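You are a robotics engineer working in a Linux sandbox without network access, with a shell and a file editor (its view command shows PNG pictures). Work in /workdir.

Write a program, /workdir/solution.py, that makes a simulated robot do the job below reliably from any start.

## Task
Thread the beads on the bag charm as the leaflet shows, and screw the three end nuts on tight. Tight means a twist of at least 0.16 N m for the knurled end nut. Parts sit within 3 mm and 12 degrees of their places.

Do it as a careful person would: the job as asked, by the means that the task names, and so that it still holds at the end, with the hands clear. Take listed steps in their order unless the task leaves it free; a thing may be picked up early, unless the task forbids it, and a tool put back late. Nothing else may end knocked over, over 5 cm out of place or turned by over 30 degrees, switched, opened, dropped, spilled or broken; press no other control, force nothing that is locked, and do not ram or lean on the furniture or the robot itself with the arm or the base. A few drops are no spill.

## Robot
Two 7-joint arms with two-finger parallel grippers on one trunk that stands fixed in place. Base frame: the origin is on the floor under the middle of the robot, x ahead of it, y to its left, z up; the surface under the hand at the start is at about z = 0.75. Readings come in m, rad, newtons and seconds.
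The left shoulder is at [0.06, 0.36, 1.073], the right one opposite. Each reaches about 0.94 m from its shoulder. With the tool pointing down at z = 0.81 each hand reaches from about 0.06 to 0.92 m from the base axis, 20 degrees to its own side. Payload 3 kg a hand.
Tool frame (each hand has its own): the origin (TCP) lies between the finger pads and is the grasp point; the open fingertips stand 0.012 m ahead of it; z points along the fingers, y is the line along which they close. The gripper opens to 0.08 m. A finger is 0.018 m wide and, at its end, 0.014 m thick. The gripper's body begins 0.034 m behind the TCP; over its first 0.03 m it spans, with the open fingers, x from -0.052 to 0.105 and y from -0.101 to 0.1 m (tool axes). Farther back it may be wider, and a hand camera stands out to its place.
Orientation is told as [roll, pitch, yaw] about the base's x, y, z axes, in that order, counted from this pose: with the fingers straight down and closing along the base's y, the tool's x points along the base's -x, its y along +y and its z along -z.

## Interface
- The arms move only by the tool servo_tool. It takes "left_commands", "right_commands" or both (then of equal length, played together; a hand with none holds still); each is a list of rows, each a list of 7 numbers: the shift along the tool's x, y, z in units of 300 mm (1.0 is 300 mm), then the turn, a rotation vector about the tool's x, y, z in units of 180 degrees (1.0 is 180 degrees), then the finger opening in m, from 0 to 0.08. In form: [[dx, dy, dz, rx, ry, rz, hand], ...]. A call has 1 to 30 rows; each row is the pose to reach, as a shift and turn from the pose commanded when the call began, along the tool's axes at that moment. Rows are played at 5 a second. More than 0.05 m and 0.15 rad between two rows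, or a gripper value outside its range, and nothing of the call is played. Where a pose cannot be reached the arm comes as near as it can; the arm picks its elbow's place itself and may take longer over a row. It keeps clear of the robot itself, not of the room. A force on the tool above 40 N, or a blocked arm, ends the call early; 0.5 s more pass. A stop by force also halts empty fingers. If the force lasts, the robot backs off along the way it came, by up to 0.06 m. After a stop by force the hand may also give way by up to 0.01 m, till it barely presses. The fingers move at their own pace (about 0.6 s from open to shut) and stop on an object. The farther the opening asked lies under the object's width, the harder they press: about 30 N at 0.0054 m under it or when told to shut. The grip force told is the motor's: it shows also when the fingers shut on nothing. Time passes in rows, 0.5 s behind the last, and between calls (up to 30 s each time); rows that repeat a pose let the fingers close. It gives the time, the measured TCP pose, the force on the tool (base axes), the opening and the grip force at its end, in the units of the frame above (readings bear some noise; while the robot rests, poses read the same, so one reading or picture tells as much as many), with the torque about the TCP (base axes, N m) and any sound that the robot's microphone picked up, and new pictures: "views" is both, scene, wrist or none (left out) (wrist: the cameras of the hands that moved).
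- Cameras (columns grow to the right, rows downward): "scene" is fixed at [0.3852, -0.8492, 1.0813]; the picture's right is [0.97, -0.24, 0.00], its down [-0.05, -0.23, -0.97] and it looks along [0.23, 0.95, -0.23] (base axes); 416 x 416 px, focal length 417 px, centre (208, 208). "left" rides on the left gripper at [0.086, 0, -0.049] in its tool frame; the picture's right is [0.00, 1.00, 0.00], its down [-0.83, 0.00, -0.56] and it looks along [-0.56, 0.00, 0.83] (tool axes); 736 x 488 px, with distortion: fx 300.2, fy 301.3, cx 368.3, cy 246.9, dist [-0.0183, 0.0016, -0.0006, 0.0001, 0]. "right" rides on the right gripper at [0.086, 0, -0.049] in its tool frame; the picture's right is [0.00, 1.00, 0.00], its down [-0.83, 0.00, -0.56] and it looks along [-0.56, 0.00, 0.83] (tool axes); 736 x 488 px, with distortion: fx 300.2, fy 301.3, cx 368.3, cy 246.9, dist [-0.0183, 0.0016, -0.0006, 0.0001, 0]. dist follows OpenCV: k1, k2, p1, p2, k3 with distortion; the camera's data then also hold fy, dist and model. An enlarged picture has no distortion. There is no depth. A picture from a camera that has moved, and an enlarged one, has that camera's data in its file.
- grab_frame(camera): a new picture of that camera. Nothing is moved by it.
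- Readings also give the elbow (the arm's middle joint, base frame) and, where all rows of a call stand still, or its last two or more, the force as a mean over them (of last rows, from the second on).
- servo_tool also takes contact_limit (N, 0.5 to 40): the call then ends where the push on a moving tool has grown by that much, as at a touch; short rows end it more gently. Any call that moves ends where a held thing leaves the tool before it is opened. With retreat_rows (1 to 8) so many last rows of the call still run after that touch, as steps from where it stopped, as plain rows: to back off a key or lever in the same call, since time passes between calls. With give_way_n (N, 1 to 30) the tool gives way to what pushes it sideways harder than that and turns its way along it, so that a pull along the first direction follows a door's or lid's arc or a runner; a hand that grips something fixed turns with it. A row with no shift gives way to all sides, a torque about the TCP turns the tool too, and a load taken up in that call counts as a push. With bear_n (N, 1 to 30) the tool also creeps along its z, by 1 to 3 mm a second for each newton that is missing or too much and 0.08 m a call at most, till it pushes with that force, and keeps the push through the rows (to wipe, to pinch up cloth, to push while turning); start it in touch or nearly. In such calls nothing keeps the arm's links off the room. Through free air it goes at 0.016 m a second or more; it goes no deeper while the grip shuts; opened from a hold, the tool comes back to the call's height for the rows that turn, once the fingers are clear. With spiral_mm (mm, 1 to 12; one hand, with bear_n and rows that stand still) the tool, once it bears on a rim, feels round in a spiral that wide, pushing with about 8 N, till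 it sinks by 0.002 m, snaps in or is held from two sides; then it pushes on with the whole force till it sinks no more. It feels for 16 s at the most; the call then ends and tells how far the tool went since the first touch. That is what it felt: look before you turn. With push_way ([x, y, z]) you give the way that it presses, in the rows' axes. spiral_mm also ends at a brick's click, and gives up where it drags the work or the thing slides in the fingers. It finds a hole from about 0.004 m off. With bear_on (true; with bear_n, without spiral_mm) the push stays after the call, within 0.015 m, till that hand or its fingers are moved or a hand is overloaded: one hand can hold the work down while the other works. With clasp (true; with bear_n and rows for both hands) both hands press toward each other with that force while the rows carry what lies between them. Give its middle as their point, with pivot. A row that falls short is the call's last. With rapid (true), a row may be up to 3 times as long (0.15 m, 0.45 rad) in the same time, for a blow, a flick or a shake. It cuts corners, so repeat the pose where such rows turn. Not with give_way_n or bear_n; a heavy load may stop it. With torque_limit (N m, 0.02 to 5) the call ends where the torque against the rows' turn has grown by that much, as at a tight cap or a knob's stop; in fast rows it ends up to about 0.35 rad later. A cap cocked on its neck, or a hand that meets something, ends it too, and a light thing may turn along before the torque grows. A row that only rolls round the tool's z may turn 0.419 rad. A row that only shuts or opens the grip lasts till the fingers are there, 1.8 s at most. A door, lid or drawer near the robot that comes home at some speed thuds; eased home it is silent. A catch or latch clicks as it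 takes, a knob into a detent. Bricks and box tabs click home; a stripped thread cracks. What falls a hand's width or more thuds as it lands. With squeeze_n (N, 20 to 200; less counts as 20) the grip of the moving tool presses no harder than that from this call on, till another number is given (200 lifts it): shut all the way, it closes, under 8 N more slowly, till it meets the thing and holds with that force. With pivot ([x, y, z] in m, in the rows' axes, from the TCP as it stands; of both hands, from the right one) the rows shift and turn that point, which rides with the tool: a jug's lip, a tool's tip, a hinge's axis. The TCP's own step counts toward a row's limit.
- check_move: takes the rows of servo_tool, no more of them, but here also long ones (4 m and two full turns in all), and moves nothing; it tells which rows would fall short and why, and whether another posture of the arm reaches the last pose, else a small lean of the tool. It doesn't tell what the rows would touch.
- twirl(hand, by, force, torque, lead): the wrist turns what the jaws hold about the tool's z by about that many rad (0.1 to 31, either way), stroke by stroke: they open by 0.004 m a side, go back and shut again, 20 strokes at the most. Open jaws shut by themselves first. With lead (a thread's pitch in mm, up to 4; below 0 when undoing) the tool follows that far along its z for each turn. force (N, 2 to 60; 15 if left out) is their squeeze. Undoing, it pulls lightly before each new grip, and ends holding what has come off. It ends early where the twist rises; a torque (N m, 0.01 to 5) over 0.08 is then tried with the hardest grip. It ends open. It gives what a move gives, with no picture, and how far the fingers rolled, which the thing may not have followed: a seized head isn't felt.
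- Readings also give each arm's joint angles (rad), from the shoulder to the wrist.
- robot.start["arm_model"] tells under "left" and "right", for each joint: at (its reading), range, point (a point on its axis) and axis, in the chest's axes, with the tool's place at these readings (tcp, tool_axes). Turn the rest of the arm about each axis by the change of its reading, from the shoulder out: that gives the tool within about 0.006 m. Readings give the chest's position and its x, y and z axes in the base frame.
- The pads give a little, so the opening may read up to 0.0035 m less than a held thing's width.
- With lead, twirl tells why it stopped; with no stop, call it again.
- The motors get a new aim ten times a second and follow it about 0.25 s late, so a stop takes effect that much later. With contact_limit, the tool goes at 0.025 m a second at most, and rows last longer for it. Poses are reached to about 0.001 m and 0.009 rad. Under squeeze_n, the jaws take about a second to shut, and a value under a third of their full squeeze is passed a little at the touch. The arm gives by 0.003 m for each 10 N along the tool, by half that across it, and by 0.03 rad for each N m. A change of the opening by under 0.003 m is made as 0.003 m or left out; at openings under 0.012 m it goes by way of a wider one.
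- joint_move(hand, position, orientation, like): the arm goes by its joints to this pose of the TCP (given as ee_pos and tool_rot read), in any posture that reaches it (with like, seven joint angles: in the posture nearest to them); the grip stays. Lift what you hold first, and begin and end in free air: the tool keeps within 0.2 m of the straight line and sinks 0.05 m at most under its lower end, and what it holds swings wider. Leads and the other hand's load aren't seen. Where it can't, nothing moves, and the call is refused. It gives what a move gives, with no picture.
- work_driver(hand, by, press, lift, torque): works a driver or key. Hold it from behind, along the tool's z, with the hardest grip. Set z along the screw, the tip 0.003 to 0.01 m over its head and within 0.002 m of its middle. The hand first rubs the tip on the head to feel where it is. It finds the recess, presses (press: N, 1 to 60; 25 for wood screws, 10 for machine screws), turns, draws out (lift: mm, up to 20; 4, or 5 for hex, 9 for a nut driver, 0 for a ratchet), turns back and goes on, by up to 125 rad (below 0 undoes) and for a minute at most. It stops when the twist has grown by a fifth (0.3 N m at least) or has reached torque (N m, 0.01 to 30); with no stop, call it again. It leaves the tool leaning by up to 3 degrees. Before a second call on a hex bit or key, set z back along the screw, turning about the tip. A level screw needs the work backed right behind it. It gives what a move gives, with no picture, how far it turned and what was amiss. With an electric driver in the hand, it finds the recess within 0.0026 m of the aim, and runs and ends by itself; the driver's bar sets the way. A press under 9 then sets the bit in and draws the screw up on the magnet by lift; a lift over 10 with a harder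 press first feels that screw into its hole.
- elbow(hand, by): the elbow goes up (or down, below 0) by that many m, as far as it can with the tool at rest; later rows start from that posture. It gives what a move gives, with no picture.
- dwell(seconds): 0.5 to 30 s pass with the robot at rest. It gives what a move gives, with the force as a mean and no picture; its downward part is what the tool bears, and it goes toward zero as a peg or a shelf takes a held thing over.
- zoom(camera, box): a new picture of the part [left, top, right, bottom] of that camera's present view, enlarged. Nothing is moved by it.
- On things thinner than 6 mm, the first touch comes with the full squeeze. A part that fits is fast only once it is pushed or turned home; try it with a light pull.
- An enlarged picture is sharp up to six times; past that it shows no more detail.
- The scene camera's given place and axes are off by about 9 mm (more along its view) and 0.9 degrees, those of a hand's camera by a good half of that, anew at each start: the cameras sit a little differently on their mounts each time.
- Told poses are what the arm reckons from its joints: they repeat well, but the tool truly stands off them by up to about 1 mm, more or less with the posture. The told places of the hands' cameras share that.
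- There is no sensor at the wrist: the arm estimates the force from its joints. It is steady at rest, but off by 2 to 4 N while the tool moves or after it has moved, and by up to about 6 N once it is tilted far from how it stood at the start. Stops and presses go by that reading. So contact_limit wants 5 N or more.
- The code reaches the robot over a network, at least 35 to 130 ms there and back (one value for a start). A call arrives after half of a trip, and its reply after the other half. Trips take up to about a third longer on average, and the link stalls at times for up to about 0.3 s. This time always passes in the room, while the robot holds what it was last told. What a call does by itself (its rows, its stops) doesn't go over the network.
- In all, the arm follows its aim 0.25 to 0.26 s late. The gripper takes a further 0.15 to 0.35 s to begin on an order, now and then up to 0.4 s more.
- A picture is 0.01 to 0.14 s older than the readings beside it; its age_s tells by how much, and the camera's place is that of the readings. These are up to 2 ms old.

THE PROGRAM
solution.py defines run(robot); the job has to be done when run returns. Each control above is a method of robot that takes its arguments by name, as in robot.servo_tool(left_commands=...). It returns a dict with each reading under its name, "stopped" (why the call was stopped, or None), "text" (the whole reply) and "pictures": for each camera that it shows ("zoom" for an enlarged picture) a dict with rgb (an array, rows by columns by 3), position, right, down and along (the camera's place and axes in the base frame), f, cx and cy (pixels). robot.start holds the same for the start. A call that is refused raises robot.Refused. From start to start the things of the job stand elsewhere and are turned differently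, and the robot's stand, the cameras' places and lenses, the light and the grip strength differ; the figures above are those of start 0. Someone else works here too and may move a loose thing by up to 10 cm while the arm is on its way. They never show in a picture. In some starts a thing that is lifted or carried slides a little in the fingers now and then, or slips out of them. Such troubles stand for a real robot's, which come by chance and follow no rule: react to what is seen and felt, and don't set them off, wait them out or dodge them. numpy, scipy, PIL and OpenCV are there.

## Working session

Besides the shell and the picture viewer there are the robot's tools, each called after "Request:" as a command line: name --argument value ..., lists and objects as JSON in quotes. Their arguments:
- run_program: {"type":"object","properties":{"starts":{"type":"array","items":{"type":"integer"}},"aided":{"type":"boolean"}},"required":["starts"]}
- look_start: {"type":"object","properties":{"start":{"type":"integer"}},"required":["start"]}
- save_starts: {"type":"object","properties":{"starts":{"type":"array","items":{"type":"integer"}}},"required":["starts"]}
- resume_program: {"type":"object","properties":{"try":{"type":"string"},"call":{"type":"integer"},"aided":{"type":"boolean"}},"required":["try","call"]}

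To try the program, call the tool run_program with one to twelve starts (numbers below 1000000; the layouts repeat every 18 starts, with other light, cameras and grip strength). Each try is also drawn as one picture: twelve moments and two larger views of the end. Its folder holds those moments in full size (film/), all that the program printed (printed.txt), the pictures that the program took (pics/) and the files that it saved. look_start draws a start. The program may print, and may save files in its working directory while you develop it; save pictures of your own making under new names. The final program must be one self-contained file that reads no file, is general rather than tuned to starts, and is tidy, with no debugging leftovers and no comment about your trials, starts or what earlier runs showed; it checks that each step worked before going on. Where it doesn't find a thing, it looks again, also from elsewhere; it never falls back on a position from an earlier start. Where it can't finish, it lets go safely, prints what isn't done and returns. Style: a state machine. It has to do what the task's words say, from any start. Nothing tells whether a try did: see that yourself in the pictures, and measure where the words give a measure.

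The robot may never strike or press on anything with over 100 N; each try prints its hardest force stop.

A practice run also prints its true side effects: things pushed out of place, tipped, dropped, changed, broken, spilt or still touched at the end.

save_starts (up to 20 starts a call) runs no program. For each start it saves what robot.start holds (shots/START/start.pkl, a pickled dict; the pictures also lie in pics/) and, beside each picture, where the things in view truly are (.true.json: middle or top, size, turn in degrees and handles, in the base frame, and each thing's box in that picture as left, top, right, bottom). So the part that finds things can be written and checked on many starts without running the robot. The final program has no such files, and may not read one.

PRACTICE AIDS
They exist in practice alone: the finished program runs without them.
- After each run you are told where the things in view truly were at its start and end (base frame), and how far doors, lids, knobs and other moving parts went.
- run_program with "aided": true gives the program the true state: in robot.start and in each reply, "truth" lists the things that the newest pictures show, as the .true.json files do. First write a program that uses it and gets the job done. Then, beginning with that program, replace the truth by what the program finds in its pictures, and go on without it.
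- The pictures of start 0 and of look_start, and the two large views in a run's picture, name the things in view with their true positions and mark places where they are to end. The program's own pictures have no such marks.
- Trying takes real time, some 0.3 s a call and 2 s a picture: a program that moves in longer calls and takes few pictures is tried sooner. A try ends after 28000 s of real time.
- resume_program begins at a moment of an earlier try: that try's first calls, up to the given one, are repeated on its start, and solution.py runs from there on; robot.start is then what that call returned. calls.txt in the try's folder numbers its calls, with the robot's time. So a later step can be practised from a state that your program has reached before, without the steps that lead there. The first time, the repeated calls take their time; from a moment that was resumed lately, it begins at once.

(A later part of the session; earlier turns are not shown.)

Request:
run_program --starts '[0,6,7,10,14,17]' --aided true

```text
start 0: the program ran to its end; ended at 45 s after 53 calls; force stops 0; side effects: none; picture: runs/010_start0/film.png
truly, at the start (base frame, m): barrel bead middle [0.835, 0.161, 0.755], turned -72.0 degrees; barrel bead middle [0.752, -0.201, 0.768], turned 118.0 degrees; barrel bead middle [0.637, 0.246, 0.758], turned -179.0 degrees; barrel bead middle [0.582, -0.307, 0.768], turned 122.0 degrees; barrel bead middle [0.635, 0.041, 0.767], turned -94.0 degrees; barrel bead middle [0.65, -0.187, 0.769], turned -7.0 degrees; barrel bead middle [0.551, 0.202, 0.769], turned 172.0 degrees; barrel bead middle [0.695, -0.32, 0.767], turned -174.0 degrees; barrel bead middle [0.758, 0.096, 0.768], turned 175.0 degrees; barrel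 bead middle [0.544, -0.209, 0.769], turned -35.0 degrees; knurled end nut middle [0.576, 0.091, 0.769], turned 75.0 degrees; knurled end nut middle [0.521, -0.106, 0.769], turned -134.0 degrees; knurled end nut middle [0.558, -0.174, 0.769], turned 31.0 degrees; charm bar middle [0.66, -0.05, 0.817], turned -90.0 degrees; charm work board middle [0.65, -0.05, 0.779], turned -90.0 degrees; pink t-shirt middle [0.625, -0.588, 0.776], its own corners (two of the hem, then the upper outer ends) [[0.57, -0.611, 0.756], [0.596, -0.564, 0.752], [0.634, -0.621, 0.751], [0.624, -0.442, 0.757]], the middle of its top edge [0.665, -0.55, 0.752], 20% lying open
truly, at the end (base frame, m): barrel bead middle [0.835, 0.161, 0.755], turned -72.0 degrees; barrel bead middle [0.752, -0.201, 0.768], turned 118.0 degrees; barrel bead middle [0.625, 0.339, 0.758], turned -171.0 degrees; barrel bead middle [0.582, -0.307, 0.768], turned 122.0 degrees; barrel bead middle [0.635, 0.041, 0.767], turned -94.0 degrees; barrel bead middle [0.65, -0.187, 0.769], turned -7.0 degrees; barrel bead middle [0.551, 0.202, 0.769], turned 172.0 degrees; barrel bead middle [0.695, -0.32, 0.767], turned -174.0 degrees; barrel bead middle [0.758, 0.096, 0.768], turned 175.0 degrees; barrel bead middle [0.544, -0.209, 0.769], turned -35.0 degrees; knurled end nut middle [0.576, 0.091, 0.769], turned 75.0 degrees; knurled end nut middle [0.521, -0.106, 0.769], turned -134.0 degrees; knurled end nut middle [0.558, -0.174, 0.769], turned 31.0 degrees; bag charm leaflet middle [0.909, -0.098, 0.883], turned -86.0 degrees; charm bar middle [0.66, -0.05, 0.817], turned -90.0 degrees; charm work board middle [0.65, -0.05, 0.779], turned -90.0 degrees
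0 None
      err [-0.1  0.3  0.1] [ 0.  5. -2.]
 t 23.2 left [0.783, 0.0957, 0.8325] [-0.004, 0.004, -0.002] F [-1.3, 0.6, -1.4] T [-0.06, -0.13, -0.33] gap 0.0297 0.1 None
      err [ 0.  -0.3 -0.5] [-4.  4. -2.]
 t 24.4 left [0.7532, 0.0961, 0.8034] [-0.005, 0.002, -0.002] F [0.9, 0.5, 0.3] T [-0.14, 0.16, -0.04] gap 0.0297 0.1 None
      err [0.2 0.1 0.4] [-5.  2. -2.]
 t 25.6 left [0.758, 0.0957, 0.9196] [-0.005, 0.002, -0.002] F [-1.1, -0.2, -0.4] T [0.08, -0.08, -0.26] gap 0.0297 0.1 None
      err [ 0.  -0.3 -0.4] [-5.  2. -2.]
 t 28.2 left [0.499, 0.3596, 1.0495] [-0.004, -0.002, -0.002] F [-0.7, 1.7, -1.0] T [-0.11, -0.08, -0.13] gap 0.0297 0.1 None
      err [-1.  -0.4 -0.5] [-4. -2. -2.]
 t 31.6 right [0.6604, -0.0502, 0.8983] [0.0, 0.005, 0.873] F [0.9, -0.1, -1.2] T [-0.08, -0.04, 0.08] gap 0.0199 0.0 None
      err [ 0.4 -0.2 -0.7] [-4.  3.  0.]
 t 32.8 right [0.6822, -0.0233, 0.8979] [0.0, 0.005, 0.871] F [-0.1, -0.9, -0.7] T [-0.06, -0.18, -0.02] gap 0.0199 0.0 None
      err [-0.3 -0.1 -1.1] [-4.  3. -2.]
 t 33.9 right [0.6597, -0.0505, 0.9282] [-0.003, -0.002, 0.871] F [0.8, -1.5, -0.4] T [0.12, 0.02, -0.1] gap 0.0199 0.1 None
      err [-0.3 -0.5 -0.8] [-0. -4. -2.]
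 t 36.1 right [0.7148, -0.3201, 0.9197] [0.005, -0.002, -0.002] F [1.0, -1.5, -0.7] T [0.09, -0.03, -0.03] gap 0.0297 0.0 None
      err [-0.2 -0.1 -0.3] [ 5. -2. -2.]
 t 37.5 right [0.7201, -0.3204, 0.8316] [0.004, -0.004, 0.0] F [1.8, 0.3, -0.3] T [-0.1, 0.01, -0.05] gap 0.0297 0.1 None
      err [ 0.1 -0.4 -0.4] [ 4. -4.  0.]
 t 38.7 right [0.69, -0.3194, 0.802] [-0.005, 0.0, 0.0] F [0.6, -0.5, 0.4] T [-0.01, -0.1, 0.0] gap 0.0297 0.0 None
      err [0.  0.6 0. ] [-5. -0. -0.]
 t 39.9 right [0.6948, -0.32, 0.9199] [-0.005, 0.0, 0.0] F [0.2, -1.3, 0.3] T [0.11, -0.17, -0.14] gap 0.0297 0.1 None
      err [-0.2  0.  -0.1] [-5. -0.  0.]
 t 41.3 right [0.7725, -0.2009, 0.9199] [0.0, 0.002, -0.002] F [1.0, -0.2, 0.0] T [-0.13, -0.02, 0.05] gap 0.0297 0.0 None
      err [ 0.5  0.1 -0.1] [ 0.  2. -2.]
 t 42.6 right [0.7764, -0.2007, 0.8323] [0.002, 0.0, 0.0] F [1.1, 0.4, 0.4] T [-0.12, -0.07, 0.11] gap 0.0297 0.1 None
      err [-0.6  0.3 -0.7] [ 2.  0. -0.]
 t 43.9 right [0.7472, -0.201, 0.803] [0.003, 0.0, -0.002] F [0.7, -0.3, 0.0] T [-0.12, 0.03, 0.06] gap 0.0297 0.1 None
      err [0.2 0.  0. ] [ 3. -0. -2.]
 t 45.1 right [0.752, -0.2009, 0.9201] [0.003, 0.0, -0.002] F [1.4, 0.1, -1.3] T [-0.07, -0.05, -0.09] gap 0.0297 0.0 None
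      err [0.  0.1 0.1] [ 3. -0. -2.]
real 54

start 6: the program ran to its end; ended at 51 s after 53 calls; force stops 0; side effects: none; picture: runs/010_start6/film.png
truly, at the start (base frame, m): barrel bead middle [0.641, 0.145, 0.767], turned -176.0 degrees; barrel bead middle [0.743, -0.185, 0.768], turned -52.0 degrees; barrel bead middle [0.63, 0.295, 0.758], turned 177.0 degrees; barrel bead middle [0.605, -0.12, 0.768], turned -90.0 degrees; barrel bead middle [0.742, 0.192, 0.767], turned -135.0 degrees; barrel bead middle [0.645, -0.224, 0.769], turned 165.0 degrees; barrel bead middle [0.484, 0.151, 0.757], turned -19.0 degrees; barrel bead middle [0.585, -0.22, 0.767], turned -34.0 degrees; barrel bead middle [0.796, 0.141, 0.756], turned -90.0 degrees; barrel bead middle [0.541, -0.187, 0.769], turned -157.0 degrees; knurled end nut middle [0.599, 0.085, 0.769], turned -15.0 degrees; knurled end nut middle [0.58, 0.0, 0.769], turned -90.0 degrees; knurled end nut middle [0.556, -0.14, 0.769], turned -60.0 degrees; charm bar middle [0.66, 0.0, 0.817], turned -90.0 degrees; pink t-shirt middle [0.625, -0.538, 0.776], its own corners (two of the hem, then the upper outer ends) [[0.57, -0.561, 0.756], [0.596, -0.514, 0.752], [0.634, -0.571, 0.751], [0.624, -0.392, 0.757]], the middle of its top edge [0.665, -0.5, 0.752], 20% lying open; charm work board middle [0.65, 0.0, 0.779], turned -90.0 degrees
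truly, at the end (base frame, m): barrel bead middle [0.641, 0.145, 0.767], turned -176.0 degrees; barrel bead middle [0.743, -0.185, 0.768], turned -52.0 degrees; barrel bead middle [0.577, 0.326, 0.758], turned 166.0 degrees; barrel bead middle [0.605, -0.12, 0.768], turned -90.0 degrees; barrel bead middle [0.742, 0.192, 0.767], turned -135.0 degrees; barrel bead middle [0.645, -0.224, 0.769], turned 165.0 degrees; barrel bead middle [0.585, -0.22, 0.767], turned -34.0 degrees; barrel bead middle [0.796, 0.141, 0.756], turned -90.0 degrees; barrel bead middle [0.541, -0.187, 0.769], turned -157.0 degrees; knurled end nut middle [0.599, 0.085, 0.769], turned -15.0 degrees; knurled end nut middle [0.58, 0.0, 0.769], turned -90.0 degrees; knurled end nut middle [0.556, -0.14, 0.769], turned -60.0 degrees; charm bar middle [0.66, 0.0, 0.817], turned -90.0 degrees; charm work board middle [0.65, 0.0, 0.779], turned -90.0 degrees; bag charm leaflet middle [0.922, 0.041, 0.883], turned -92.0 degrees; spare tape roll middle [0.95, -0.52, 0.774], turned 90.0 degrees
 None
      err [-0.2  0.1 -0.7] [ 4. -1. -4.]
 t 26.0 left [0.5091, 0.1517, 0.8217] [0.0, 0.0, -0.005] F [-1.2, 0.7, 0.9] T [-0.09, -0.07, -0.02] gap 0.0299 0.0 None
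      err [ 0.1  0.7 -0.3] [-0.  0. -5.]
 t 27.3 left [0.4785, 0.1516, 0.7922] [0.0, 0.0, -0.005] F [-0.4, -0.2, 0.1] T [0.15, -0.07, 0.11] gap 0.0299 0.0 None
      err [-0.5  0.6  0.2] [-0.  0. -5.]
 t 28.8 left [0.4834, 0.1517, 0.9209] [0.0, -0.002, -0.005] F [-1.1, -0.2, -1.8] T [-0.01, -0.1, -0.09] gap 0.0299 0.0 None
      err [-0.6  0.7  0.9] [-0. -2. -5.]
 t 30.8 left [0.5003, 0.3609, 1.0503] [0.0, 0.0, 0.002] F [-0.4, -0.1, -0.3] T [0.02, -0.06, -0.03] gap 0.0299 0.0 None
      err [0.3 0.9 0.3] [ 0. -0.  2.]
 t 34.8 right [0.6592, -0.0006, 0.8988] [0.0, -0.002, 0.871] F [0.2, 0.2, 0.1] T [-0.06, 0.04, -0.12] gap 0.0202 0.1 None
      err [-0.8 -0.6 -0.2] [ 2. -1. -2.]
 t 36.2 right [0.6821, 0.0266, 0.8985] [0.0, -0.002, 0.871] F [-1.1, -0.1, 0.6] T [-0.1, 0.0, 0.02] gap 0.0202 0.1 None
      err [-0.4 -0.2 -0.5] [ 2. -1. -2.]
 t 37.5 right [0.6598, 0.0001, 0.9281] [0.0, -0.003, 0.871] F [0.5, 0.9, -1.1] T [-0.12, -0.05, -0.18] gap 0.0202 0.0 None
      err [-0.2  0.1 -0.9] [ 2. -2. -2.]
 t 39.7 right [0.6053, -0.2202, 0.9203] [0.0, 0.003, 0.002] F [-0.1, -0.5, 1.8] T [-0.08, 0.02, -0.03] gap 0.0299 0.2 None
      err [ 0.3 -0.2  0.3] [-0.  3.  2.]
 t 41.1 right [0.6105, -0.2207, 0.8322] [-0.002, 0.005, 0.006] F [0.8, 0.0, -0.2] T [-0.08, 0.01, -0.03] gap 0.0299 0.1 None
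      err [ 0.5 -0.7  0.2] [-2.  5.  6.]
 t 42.4 right [0.5802, -0.22, 0.8022] [-0.002, 0.003, 0.004] F [1.3, -0.8, 1.2] T [0.08, 0.04, -0.02] gap 0.0299 0.0 None
      err [0.2 0.  0.2] [-2.  3.  4.]
 t 44.5 right [0.5859, -0.2209, 0.9189] [-0.002, 0.0, -0.003] F [-0.5, -0.3, -0.8] T [-0.11, -0.04, -0.03] gap 0.0299 0.0 None
      err [ 0.9 -0.9 -1.1] [-2.  0. -3.]
 t 46.1 right [0.7638, -0.1857, 0.9203] [-0.002, 0.004, -0.006] F [-1.0, 0.4, -0.2] T [-0.26, -0.15, -0.05] gap 0.0299 0.0 None
      err [ 0.8 -0.7  0.3] [-2.  4. -6.]
 t 48.3 right [0.7679, -0.1852, 0.8334] [-0.002, 0.0, -0.005] F [0.7, -0.8, 0.3] T [0.0, 0.02, -0.08] gap 0.0299 0.2 None
      err [-0.1 -0.2  0.4] [-2.  0. -5.]
 t 49.6 right [0.7376, -0.1848, 0.804] [-0.002, 0.0, 0.003] F [0.5, 1.0, -0.4] T [-0.1, 0.08, 0.11] gap 0.0299 0.0 None
      err [-0.4  0.2  1. ] [-2. -0.  3.]
 t 50.9 right [0.7432, -0.1854, 0.9197] [-0.002, 0.0, 0.003] F [0.7, -0.6, 0.1] T [0.0, 0.04, -0.11] gap 0.0299 0.2 None
      err [ 0.2 -0.4 -0.3] [-2. -0.  3.]
real 54

start 7: the program ran to its end; ended at 31 s after 33 calls; force stops 0; side effects: none; picture: runs/010_start7/film.png
truly, at the start (base frame, m): barrel bead middle [0.741, 0.251, 0.767], turned 121.0 degrees; barrel bead middle [0.854, 0.002, 0.768], turned 94.0 degrees; barrel bead middle [0.606, 0.331, 0.757], turned -89.0 degrees; barrel bead middle [0.761, -0.112, 0.768], turned 133.0 degrees; barrel bead middle [0.751, 0.347, 0.767], turned -24.0 degrees; barrel bead middle [0.837, -0.037, 0.769], turned 80.0 degrees; barrel bead middle [0.703, 0.448, 0.757], turned 171.0 degrees; barrel bead middle [0.864, -0.085, 0.767], turned -81.0 degrees; barrel bead middle [0.889, 0.358, 0.756], turned -91.0 degrees; barrel bead middle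 [0.622, -0.053, 0.769], turned 81.0 degrees; knurled end nut middle [0.656, 0.271, 0.769], turned 38.0 degrees; knurled end nut middle [0.645, 0.145, 0.769], turned 123.0 degrees; knurled end nut middle [0.663, 0.078, 0.769], turned -136.0 degrees; pink t-shirt middle [0.725, -0.388, 0.776], its own corners (two of the hem, then the upper outer ends) [[0.67, -0.411, 0.756], [0.696, -0.364, 0.752], [0.734, -0.421, 0.751], [0.724, -0.242, 0.757]], the middle of its top edge [0.765, -0.349, 0.752], 20% lying open; charm bar middle [0.76, 0.15, 0.817], turned -90.0 degrees; charm work board middle [0.75, 0.15, 0.779], turned -90.0 degrees
truly, at the end (base frame, m): barrel bead middle [0.741, 0.251, 0.767], turned 121.0 degrees; barrel bead middle [0.854, 0.002, 0.768], turned 94.0 degrees; barrel bead middle [0.606, 0.331, 0.757], turned -89.0 degrees; barrel bead middle [0.761, -0.112, 0.768], turned 133.0 degrees; barrel bead middle [0.751, 0.347, 0.767], turned -24.0 degrees; barrel bead middle [0.837, -0.037, 0.769], turned 80.0 degrees; barrel bead middle [0.703, 0.448, 0.757], turned 171.0 degrees; barrel bead middle [0.864, -0.085, 0.767], turned -81.0 degrees; barrel bead middle [0.889, 0.358, 0.756], turned -91.0 degrees; barrel bead middle [0.622, -0.053, 0.769], turned 81.0 degrees; knurled end nut middle [0.656, 0.271, 0.769], turned 38.0 degrees; knurled end nut middle [0.645, 0.145, 0.769], turned 123.0 degrees; knurled end nut middle [0.663, 0.078, 0.769], turned -136.0 degrees; charm bar middle [0.76, 0.15, 0.817], turned -90.0 degrees; charm work board middle [0.75, 0.15, 0.779], turned -90.0 degrees; pink t-shirt middle [0.725, -0.388, 0.776], its own corners (two of the hem, then the upper outer ends) [[0.67, -0.411, 0.756], [0.696, -0.364, 0.752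], [0.734, -0.421, 0.751], [0.724, -0.242, 0.757]], the middle of its top edge [0.765, -0.349, 0.752], 20% lying open
.382, 0.005] F [0.4, -0.2, 0.3] T [0.11, 0.17, 0.1] gap 0.0799 0.0 None
real 2
real 3
 t 5.3 left [0.5601, 0.1796, 1.0795] [-0.002, -0.002, 0.0] F [-1.0, -0.7, -0.7] T [-0.04, -0.13, -0.07] gap 0.0799 0.0 None
 t 5.3 right [0.5601, -0.1803, 1.0804] [0.0, 0.0, 0.0] F [-1.0, -2.6, -2.2] T [0.37, -0.02, 0.0] gap 0.0799 0.2 None
real 5
 t 8.5 left [0.7299, 0.3097, 0.9992] [-0.004, -0.002, 0.0] F [-1.9, -1.5, -1.6] T [-0.04, -0.21, -0.05] gap 0.0799 0.1 None
 t 8.5 right [0.7292, -0.0101, 0.9999] [0.0, 0.0, 0.0] F [-1.0, -1.9, 0.2] T [0.28, 0.02, 0.13] gap 0.0799 0.2 None
real 10
 t 12.8 right [0.5009, -0.3596, 1.0497] [0.0, 0.0, 0.0] F [-1.9, -1.0, -0.1] T [0.17, -0.05, 0.22] gap 0.0799 0.0 None
      err [ 0.9  0.4 -0.3] [0. 0. 0.]
 t 15.2 left [0.76, 0.1495, 0.8984] [-0.002, 0.002, -0.873] F [-0.8, -0.1, -0.4] T [-0.04, 0.01, -0.03] gap 0.02 0.0 None
      err [ 0.  -0.5 -0.6] [ 0.  3. -0.]
 t 16.7 left [0.7817, 0.1224, 0.8985] [-0.002, 0.002, -0.873] F [1.4, -3.1, -0.8] T [0.2, 0.22, -0.01] gap 0.02 0.1 None
      err [-0.8 -0.8 -0.5] [ 0.  3. -0.]
 t 18.0 left [0.7601, 0.15, 0.9282] [0.0, -0.001, -0.873] F [-1.8, -0.5, -2.1] T [-0.02, -0.32, -0.06] gap 0.02 0.1 None
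      err [ 0.1  0.  -0.8] [-1. -1. -0.]
 t 20.2 left [0.6259, 0.3304, 0.9202] [0.002, 0.0, 0.0] F [-1.9, -0.9, -0.7] T [0.03, -0.29, 0.01] gap 0.03 0.1 None
      err [-0.1 -0.6  0.2] [ 2. -0.  0.]
 t 21.8 left [0.6307, 0.3311, 0.8223] [0.002, 0.0, 0.0] F [-0.7, -1.7, -0.1] T [0.18, -0.17, -0.08] gap 0.03 0.0 None
      err [-0.3  0.1  0.3] [ 2.  0. -0.]
 t 23.2 left [0.6013, 0.3313, 0.7914] [0.002, 0.0, 0.0] F [-2.0, -2.4, -1.2] T [0.23, -0.25, 0.07] gap 0.03 0.0 None
      err [ 0.3  0.3 -0.6] [ 2.  0. -0.]
 t 24.8 left [0.6055, 0.3312, 0.9203] [0.002, 0.0, 0.0] F [0.2, -0.9, 0.0] T [0.04, -0.09, -0.08] gap 0.03 0.0 None
      err [-0.5  0.2  0.3] [ 2.  0. -0.]
 t 26.4 left [0.7233, 0.4484, 0.9202] [0.0, 0.003, -0.001] F [-0.5, -1.7, -1.4] T [0.01, -0.1, -0.04] gap 0.03 0.1 None
      err [0.3 0.4 0.2] [ 0.  3. -1.]
 t 28.1 left [0.7287, 0.4479, 0.8217] [0.002, 0.0, 0.0] F [-0.2, -3.0, -2.0] T [0.21, -0.07, 0.04] gap 0.03 0.0 None
      err [ 0.7 -0.1 -0.3] [ 2.  0. -0.]
 t 29.5 left [0.698, 0.4473, 0.7923] [0.002, -0.002, 0.0] F [-1.6, -1.5, -0.2] T [0.11, -0.18, 0.07] gap 0.03 0.0 None
      err [ 0.  -0.7  0.3] [ 2. -2.  0.]
 t 31.0 left [0.7032, 0.4484, 0.9195] [0.002, 0.0, 0.0] F [0.2, -0.7, -0.2] T [-0.01, -0.05, -0.1] gap 0.03 0.1 None
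      err [ 0.2  0.4 -0.5] [ 2. -0. -0.]
real 34

start 10: the program ran to its end; ended at 22 s after 27 calls; force stops 0; side effects: none; picture: runs/010_start10/film.png
truly, at the start (base frame, m): barrel bead middle [0.744, 0.191, 0.767], turned -117.0 degrees; barrel bead middle [0.776, -0.126, 0.768], turned -103.0 degrees; barrel bead middle [0.826, 0.345, 0.769], turned -29.0 degrees; barrel bead middle [0.806, -0.167, 0.768], turned -86.0 degrees; barrel bead middle [0.895, 0.274, 0.755], turned 75.0 degrees; barrel bead middle [0.813, 0.019, 0.769], turned 84.0 degrees; barrel bead middle [0.78, 0.354, 0.769], turned 172.0 degrees; barrel bead middle [0.684, -0.213, 0.755], turned -155.0 degrees; barrel bead middle [0.876, 0.195, 0.768], turned 85.0 degrees; barrel bead middle [0.6, 0.018, 0.758], turned 90.0 degrees; knurled end nut middle [0.704, 0.158, 0.769], turned -176.0 degrees; knurled end nut middle [0.68, 0.1, 0.769], turned -90.0 degrees; knurled end nut middle [0.675, 0.045, 0.769], turned -90.0 degrees; charm bar middle [0.76, 0.1, 0.817], turned -90.0 degrees; pink t-shirt middle [0.725, -0.438, 0.776], its own corners (two of the hem, then the upper outer ends) [[0.67, -0.461, 0.756], [0.696, -0.414, 0.752], [0.734, -0.471, 0.751], [0.724, -0.292, 0.757]], the middle of its top edge [0.765, -0.399, 0.752], 20% lying open
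truly, at the end (base frame, m): barrel bead middle [0.744, 0.191, 0.767], turned -117.0 degrees; barrel bead middle [0.776, -0.126, 0.768], turned -103.0 degrees; barrel bead middle [0.826, 0.345, 0.769], turned -29.0 degrees; barrel bead middle [0.806, -0.167, 0.768], turned -86.0 degrees; barrel bead middle [0.895, 0.274, 0.755], turned 75.0 degrees; barrel bead middle [0.813, 0.019, 0.769], turned 84.0 degrees; barrel bead middle [0.78, 0.354, 0.769], turned 172.0 degrees; barrel bead middle [0.684, -0.213, 0.755], turned -155.0 degrees; barrel bead middle [0.876, 0.195, 0.768], turned 85.0 degrees; barrel bead middle [0.6, 0.018, 0.758], turned 90.0 degrees; knurled end nut middle [0.704, 0.158, 0.769], turned -176.0 degrees; knurled end nut middle [0.68, 0.1, 0.769], turned -90.0 degrees; knurled end nut middle [0.675, 0.045, 0.769], turned -90.0 degrees; charm bar middle [0.76, 0.1, 0.817], turned -90.0 degrees; charm work board middle [0.75, 0.1, 0.779], turned -90.0 degrees; bag charm leaflet middle [1.025, 0.097, 0.883], turned -90.0 degrees
 t 2.2 left [0.42, 0.2696, 0.9695] [-0.002, 0.379, 0.0] F [0.1, -1.1, 0.8] T [0.14, 0.14, -0.04] gap 0.08 0.0 None
 t 2.2 right [0.4195, -0.2703, 0.9705] [0.0, 0.38, 0.002] F [-0.5, 2.7, -0.4] T [-0.22, -0.06, -0.12] gap 0.08 0.0 None
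real 2
real 3
 t 4.6 left [0.5599, 0.1797, 1.0797] [0.002, 0.002, 0.0] F [-0.4, -1.4, -1.0] T [0.11, -0.05, 0.15] gap 0.08 0.1 None
 t 4.6 right [0.5601, -0.1799, 1.0799] [-0.004, 0.005, 0.0] F [-1.4, 0.5, 1.3] T [-0.07, -0.18, 0.03] gap 0.08 0.1 None
real 4
 t 7.5 left [0.7305, 0.2599, 1.0001] [0.0, 0.002, 0.002] F [-0.9, -0.7, 1.3] T [0.02, -0.26, 0.16] gap 0.08 0.0 None
 t 7.5 right [0.7294, -0.0595, 1.0001] [-0.002, 0.0, 0.0] F [-2.4, 0.2, 0.5] T [-0.1, -0.17, 0.06] gap 0.08 0.0 None
real 9
 t 10.6 right [0.4999, -0.3602, 1.0498] [0.002, -0.004, 0.0] F [-2.1, 0.7, -0.9] T [-0.17, -0.17, 0.03] gap 0.08 0.1 None
      err [-0.1 -0.2 -0.2] [ 2. -4.  0.]
 t 13.1 left [0.7597, 0.1, 0.8988] [0.0, 0.002, -0.873] F [-0.1, 0.3, 0.9] T [-0.03, 0.12, -0.12] gap 0.02 0.1 None
      err [-0.3  0.  -0.2] [ 2.  1. -0.]
 t 14.6 left [0.7825, 0.0727, 0.8989] [-0.002, 0.002, -0.873] F [-1.2, 1.5, 1.2] T [-0.1, 0.07, -0.01] gap 0.02 0.1 None
      err [ 0.  -0.5 -0.1] [ 0.  3. -0.]
 t 15.8 left [0.7602, 0.1, 0.9285] [0.0, 0.0, -0.873] F [-1.7, 0.6, 0.5] T [0.07, -0.2, -0.05] gap 0.02 0.0 None
      err [ 0.2  0.  -0.5] [ 0. -0. -0.]
 t 18.0 left [0.8003, 0.3535, 0.9201] [-0.004, -0.002, 0.005] F [-0.3, 1.9, 0.8] T [-0.22, -0.04, -0.01] gap 0.0301 0.1 None
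      err [ 0.3 -0.5  0.1] [-4. -2.  5.]
 t 19.4 left [0.8053, 0.3538, 0.8342] [0.0, -0.002, 0.002] F [-0.8, -1.4, 1.1] T [0.17, -0.21, 0.01] gap 0.0301 0.1 None
      err [ 0.3 -0.2  0.2] [ 0. -2.  2.]
 t 20.8 left [0.775, 0.3541, 0.8042] [0.0, -0.002, 0.002] F [-0.7, 0.1, -1.1] T [-0.06, -0.13, -0.01] gap 0.0301 0.0 None
      err [0.  0.1 0.2] [ 0. -2.  2.]
 t 22.1 left [0.7796, 0.3543, 0.9201] [0.0, -0.002, 0.002] F [-2.2, 0.3, -0.4] T [0.04, -0.11, -0.08] gap 0.0301 0.2 None
      err [-0.4  0.3  0.1] [ 0. -2.  2.]
real 27

start 14: the program ran to its end; ended at 47 s after 53 calls; force stops 0; side effects: none; picture: runs/010_start14/film.png
truly, at the start (base frame, m): barrel bead middle [0.841, 0.1, 0.767], turned -155.0 degrees; barrel bead middle [0.833, -0.089, 0.768], turned -8.0 degrees; barrel bead middle [0.592, 0.1, 0.758], turned -76.0 degrees; barrel bead middle [0.622, -0.23, 0.768], turned -66.0 degrees; barrel bead middle [0.85, 0.136, 0.767], turned 158.0 degrees; barrel bead middle [0.756, -0.213, 0.769], turned -90.0 degrees; barrel bead middle [0.711, 0.29, 0.757], turned -96.0 degrees; barrel bead middle [0.689, -0.221, 0.767], turned 21.0 degrees; barrel bead middle [0.754, 0.146, 0.768], turned -39.0 degrees; barrel bead middle [0.647, -0.093, 0.769], turned -56.0 degrees; knurled end nut middle [0.686, 0.137, 0.769], turned 146.0 degrees; knurled end nut middle [0.68, 0.0, 0.769], turned -90.0 degrees; knurled end nut middle [0.695, -0.107, 0.769], turned 35.0 degrees
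truly, at the end (base frame, m): barrel bead middle [0.841, 0.1, 0.767], turned -155.0 degrees; barrel bead middle [0.833, -0.089, 0.768], turned -8.0 degrees; barrel bead middle [0.592, 0.1, 0.758], turned -76.0 degrees; barrel bead middle [0.622, -0.23, 0.768], turned -66.0 degrees; barrel bead middle [0.85, 0.136, 0.767], turned 158.0 degrees; barrel bead middle [0.756, -0.213, 0.769], turned -90.0 degrees; barrel bead middle [0.711, 0.29, 0.757], turned -96.0 degrees; barrel bead middle [0.689, -0.221, 0.767], turned 21.0 degrees; barrel bead middle [0.754, 0.146, 0.768], turned -39.0 degrees; barrel bead middle [0.647, -0.093, 0.769], turned -56.0 degrees; knurled end nut middle [0.686, 0.137, 0.769], turned 146.0 degrees; knurled end nut middle [0.68, 0.0, 0.769], turned -90.0 degrees; knurled end nut middle [0.695, -0.107, 0.769], turned 35.0 degrees; charm bar middle [0.76, 0.0, 0.817], turned -90.0 degrees; charm work board middle [0.75, 0.0, 0.779], turned -90.0 degrees; pink t-shirt middle [0.725, -0.538, 0.776], its own corners (two of the hem, then the upper outer ends) [[0.67, -0.561, 0.756], [0.695, -0.514, 0.752], [0.734, -0.572, 0.751], [0.723, -0.392, 0.757]], the middle of its top edge [0.764, -0.5, 0.752], 20% lying open
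 T [0.14, 0.03, -0.03] gap 0.0303 0.1 None
      err [-2.6  2.9  0.2] [-2.  3.  0.]
 t 24.0 left [0.7342, 0.2921, 0.8217] [0.0, 0.002, 0.0] F [1.0, -0.1, -1.8] T [0.0, 0.12, 0.11] gap 0.0303 0.0 None
      err [-1.8  2.1 -0.3] [ 0.  2. -0.]
 t 25.2 left [0.7045, 0.2917, 0.7922] [0.0, 0.0, 0.0] F [0.7, 1.3, -0.6] T [-0.18, 0.02, -0.06] gap 0.0303 0.0 None
      err [-1.5  1.7  0.2] [ 0. -0.  0.]
 t 26.6 left [0.7092, 0.2913, 0.9197] [0.0, 0.002, 0.002] F [0.7, 0.7, -1.7] T [-0.2, 0.15, 0.07] gap 0.0303 0.1 None
      err [-1.8  1.3 -0.3] [-0.  2.  2.]
 t 29.3 left [0.4995, 0.3608, 1.0496] [0.0, 0.002, 0.0] F [-0.1, 1.2, -0.4] T [-0.13, -0.06, -0.13] gap 0.0303 0.0 None
      err [-0.5  0.8 -0.4] [0. 2. 0.]
 t 33.4 right [0.7598, 0.0, 0.8991] [0.003, 0.004, 0.876] F [-0.5, 0.7, -0.9] T [-0.05, -0.37, 0.12] gap 0.02 0.1 None
      err [-0.2  0.   0.1] [-1.  5.  3.]
 t 34.8 right [0.7735, 0.0167, 0.8999] [-0.003, -0.002, 0.871] F [-0.9, 0.4, 0.0] T [0.02, -0.27, 0.05] gap 0.02 0.0 None
      err [ -9.  -10.1   0.9] [-0. -4. -2.]
 t 36.3 right [0.7524, -0.008, 0.9294] [-0.003, -0.002, 0.871] F [0.1, -0.7, -0.7] T [0.05, 0.1, 0.04] gap 0.02 0.1 None
      err [-7.6 -8.   0.4] [-0. -4. -2.]
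 t 38.5 right [0.7032, -0.2276, 0.9201] [0.009, 0.0, -0.001] F [-1.5, 0.3, -0.2] T [-0.03, -0.25, 0.15] gap 0.03 0.0 None
      err [-5.8 -6.6  0.1] [ 9. -0. -1.]
 t 39.8 right [0.709, -0.2264, 0.8315] [-0.002, 0.005, 0.0] F [-0.5, -0.2, -0.7] T [-0.08, -0.18, 0.25] gap 0.03 0.1 None
      err [-5.  -5.4 -0.5] [-2.  5.  0.]
 t 41.0 right [0.6811, -0.2253, 0.8016] [-0.002, 0.003, 0.0] F [-0.9, -0.3, -0.5] T [0.08, -0.24, 0.06] gap 0.03 0.0 None
      err [-2.9 -4.3 -0.4] [-2.  3.  0.]
 t 42.2 right [0.6857, -0.2248, 0.9201] [0.0, -0.002, 0.0] F [-1.2, -0.8, -0.7] T [0.17, -0.32, 0.32] gap 0.03 0.1 None
      err [-3.3 -3.8  0.1] [ 0. -2. -0.]
 t 43.2 right [0.6392, -0.2322, 0.9197] [0.0, -0.003, 0.0] F [0.1, -0.9, -0.3] T [0.16, -0.29, 0.34] gap 0.03 0.0 None
      err [-2.8 -2.2 -0.3] [-0. -3. -0.]
 t 44.5 right [0.6451, -0.2325, 0.833] [0.0, 0.0, 0.0] F [-0.1, -1.1, 0.5] T [0.16, -0.11, 0.04] gap 0.03 0.0 None
      err [-1.9 -2.5  0. ] [-0. -0.  0.]
 t 45.7 right [0.6154, -0.2317, 0.803] [0.0, -0.002, 0.0] F [-0.6, -0.1, 0.9] T [0.24, -0.35, 0.15] gap 0.03 0.1 None
      err [-1.6 -1.7  0. ] [-0. -2. -0.]
 t 46.9 right [0.6208, -0.2311, 0.9202] [-0.002, -0.002, 0.0] F [-1.4, -0.9, -0.5] T [0.13, -0.12, 0.34] gap 0.03 0.0 None
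      err [-1.2 -1.1  0.2] [-2. -2. -0.]
real 53

start 17: the program ran to its end; ended at 49 s after 53 calls; force stops 0; side effects: none; picture: runs/010_start17/film.png
truly, at the start (base frame, m): barrel bead middle [0.791, 0.239, 0.755], turned -102.0 degrees; barrel bead middle [0.795, -0.11, 0.758], turned -94.0 degrees; barrel bead middle [0.585, 0.208, 0.769], turned 96.0 degrees; barrel bead middle [0.642, -0.197, 0.756], turned 39.0 degrees; barrel bead middle [0.683, 0.212, 0.767], turned 66.0 degrees; barrel bead middle [0.7, -0.07, 0.769], turned -45.0 degrees; barrel bead middle [0.576, 0.358, 0.769], turned -49.0 degrees; barrel bead middle [0.603, -0.106, 0.767], turned 114.0 degrees; barrel bead middle [0.627, 0.235, 0.768], turned 129.0 degrees; barrel bead middle [0.529, -0.104, 0.769], turned 25.0 degrees; knurled end nut middle [0.564, 0.262, 0.769], turned 118.0 degrees; knurled end nut middle [0.575, 0.116, 0.769], turned 6.0 degrees; knurled end nut middle [0.586, -0.039, 0.769], turned -134.0 degrees; charm bar middle [0.66, 0.1, 0.817], turned -90.0 degrees; charm work board middle [0.65, 0.1, 0.779], turned -90.0 degrees; pink t-shirt middle [0.625, -0.438, 0.776], its own corners (two of the hem, then the upper outer ends) [[0.57, -0.461, 0.756], [0.596, -0.414, 0.752], [0.634, -0.471, 0.751], [0.624, -0.292, 0.757]], the middle of its top edge [0.665, -0.4, 0.752], 20% lying open
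truly, at the end (base frame, m): barrel bead middle [0.791, 0.239, 0.755], turned -102.0 degrees; barrel bead middle [0.795, -0.11, 0.758], turned -94.0 degrees; barrel bead middle [0.585, 0.208, 0.769], turned 96.0 degrees; barrel bead middle [0.642, -0.197, 0.756], turned 39.0 degrees; barrel bead middle [0.683, 0.212, 0.767], turned 66.0 degrees; barrel bead middle [0.7, -0.07, 0.769], turned -45.0 degrees; barrel bead middle [0.576, 0.358, 0.769], turned -49.0 degrees; barrel bead middle [0.603, -0.106, 0.767], turned 114.0 degrees; barrel bead middle [0.627, 0.235, 0.768], turned 129.0 degrees; barrel bead middle [0.529, -0.104, 0.769], turned 25.0 degrees; knurled end nut middle [0.564, 0.262, 0.769], turned 118.0 degrees; knurled end nut middle [0.575, 0.116, 0.769], turned 6.0 degrees; knurled end nut middle [0.586, -0.039, 0.769], turned -134.0 degrees; charm bar middle [0.66, 0.1, 0.817], turned -90.0 degrees; charm work board middle [0.65, 0.1, 0.779], turned -90.0 degrees; pink t-shirt middle [0.625, -0.438, 0.776], its own corners (two of the hem, then the upper outer ends) [[0.57, -0.461, 0.756], [0.596, -0.414, 0.752], [0.634, -0.471, 0.751], [0.624, -0.292, 0.757]], the middle of its top edge [0.665, -0.4, 0.752], 20% lying open
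 0.9] T [-0.13, -0.16, -0.02] gap 0.0295 0.0 None
      err [ 0.  -0.2  0.5] [ 4. -4.  0.]
 t 25.2 left [0.6009, 0.3576, 0.8335] [-0.004, 0.003, -0.002] F [-1.4, 1.8, 0.7] T [-0.17, 0.03, 0.05] gap 0.0295 0.0 None
      err [-0.1 -0.4 -0.5] [-4.  3. -2.]
 t 26.5 left [0.5712, 0.3584, 0.8041] [-0.004, 0.003, -0.002] F [-1.0, 3.4, 1.7] T [-0.49, -0.28, 0.09] gap 0.0295 0.1 None
      err [0.2 0.4 0.1] [-4.  3. -2.]
 t 27.8 left [0.5756, 0.3581, 0.9209] [-0.004, 0.002, -0.002] F [-1.8, 2.3, -1.4] T [-0.42, -0.3, 0.21] gap 0.0295 0.1 None
      err [-0.4  0.1  0.9] [-4.  2. -2.]
 t 29.2 left [0.4993, 0.3598, 1.0498] [0.0, 0.0, 0.0] F [-0.9, 2.1, -1.5] T [-0.22, -0.12, 0.25] gap 0.0295 0.0 None
      err [-0.7 -0.2 -0.2] [-0.  0.  0.]
 t 33.4 right [0.6595, 0.0999, 0.8987] [-0.002, 0.003, 0.873] F [-0.3, 0.1, -1.0] T [-0.03, -0.14, 0.03] gap 0.0197 0.1 None
      err [-0.5 -0.1 -0.3] [-4.  0.  0.]
 t 34.7 right [0.6831, 0.1262, 0.8983] [-0.002, 0.003, 0.873] F [-0.9, -2.7, -2.0] T [0.29, -0.15, 0.07] gap 0.0197 0.0 None
      err [ 0.6 -0.6 -0.7] [-4.  0.  0.]
 t 35.9 right [0.66, 0.0997, 0.9286] [-0.002, 0.002, 0.873] F [1.7, 0.7, -1.0] T [0.03, 0.2, 0.1] gap 0.0197 0.1 None
      err [ 0.  -0.3 -0.4] [-3. -0.  0.]
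 t 38.9 right [0.6616, -0.1959, 0.9198] [0.0, -0.004, 0.0] F [1.2, -1.6, 0.4] T [0.28, 0.1, 0.02] gap 0.0297 0.1 None
      err [-0.4  1.1 -0.2] [-0. -4.  0.]
 t 41.2 right [0.6672, -0.1979, 0.8211] [0.0, 0.0, 0.0] F [0.7, 1.3, -1.8] T [-0.23, 0.09, -0.08] gap 0.0297 0.1 None
      err [ 0.2 -0.9  0.1] [-0. -0.  0.]
 t 42.5 right [0.6369, -0.197, 0.7912] [0.0, 0.0, 0.0] F [2.3, -1.4, 0.7] T [0.19, 0.26, -0.04] gap 0.0297 0.0 None
      err [-0.1  0.   0.2] [0. 0. 0.]
 t 44.0 right [0.6419, -0.197, 0.9198] [0.0, 0.0, 0.0] F [-1.4, 0.9, -1.3] T [-0.01, -0.13, 0.02] gap 0.0297 0.0 None
      err [-0.1  0.  -0.2] [0. 0. 0.]
 t 45.2 right [0.623, -0.1065, 0.9201] [-0.002, 0.0, 0.0] F [2.6, 0.8, -2.5] T [-0.03, 0.09, 0.09] gap 0.0297 0.1 None
      err [ 0.  -0.5  0.1] [-2. -0.  0.]
 t 46.6 right [0.6278, -0.1059, 0.8319] [0.0, 0.002, 0.0] F [1.1, -1.0, -0.6] T [0.16, 0.17, -0.01] gap 0.0297 0.1 None
      err [-0.2  0.1 -0.1] [ 0.  2. -0.]
 t 47.9 right [0.5982, -0.1065, 0.8019] [0.0, 0.0, 0.0] F [2.8, 0.5, 0.8] T [0.23, 0.31, 0.21] gap 0.0297 0.0 None
      err [ 0.2 -0.5 -0.1] [ 0.  0. -0.]
 t 49.2 right [0.6032, -0.1058, 0.9205] [0.0, 0.0, 0.0] F [0.3, -0.6, -1.1] T [0.11, 0.08, -0.02] gap 0.0297 0.0 None
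      err [0.2 0.2 0.5] [-0. -0.  0.]
real 56
```

```bash
cd /workdir; for r in runs/01*; do echo $r; grep real $r/printed.txt | tr '\n' ' '; tail -1 $r/calls.txt; ls -la --time-style=full-iso $r/log.pkl; done
```

```text
runs/010_start0
real 2 real 3 real 5 real 9 real 54 53 45.1 s servo_tool
-rw-r--r-- 1 agent agent 28043544 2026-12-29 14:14:11.823199280 +0000 runs/010_start0/log.pkl
runs/010_start10
real 2 real 3 real 4 real 9 real 27 27 22.1 s servo_tool
-rw-r--r-- 1 agent agent 17258773 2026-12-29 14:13:29.939197749 +0000 runs/010_start10/log.pkl
runs/010_start14
real 1 real 3 real 4 real 9 real 53 53 46.9 s servo_tool
-rw-r--r-- 1 agent agent 28044949 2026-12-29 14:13:55.687198690 +0000 runs/010_start14/log.pkl
runs/010_start17
real 2 real 4 real 5 real 10 real 56 53 49.2 s servo_tool
-rw-r--r-- 1 agent agent 28047579 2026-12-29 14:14:13.127199327 +0000 runs/010_start17/log.pkl
runs/010_start6
real 2 real 3 real 5 real 9 real 54 53 50.9 s servo_tool
-rw-r--r-- 1 agent agent 28044947 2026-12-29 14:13:57.427198753 +0000 runs/010_start6/log.pkl
runs/010_start7
real 2 real 3 real 5 real 10 real 34 33 31.0 s servo_tool
-rw-r--r-- 1 agent agent 19419300 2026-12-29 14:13:36.975198006 +0000 runs/010_start7/log.pkl
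```

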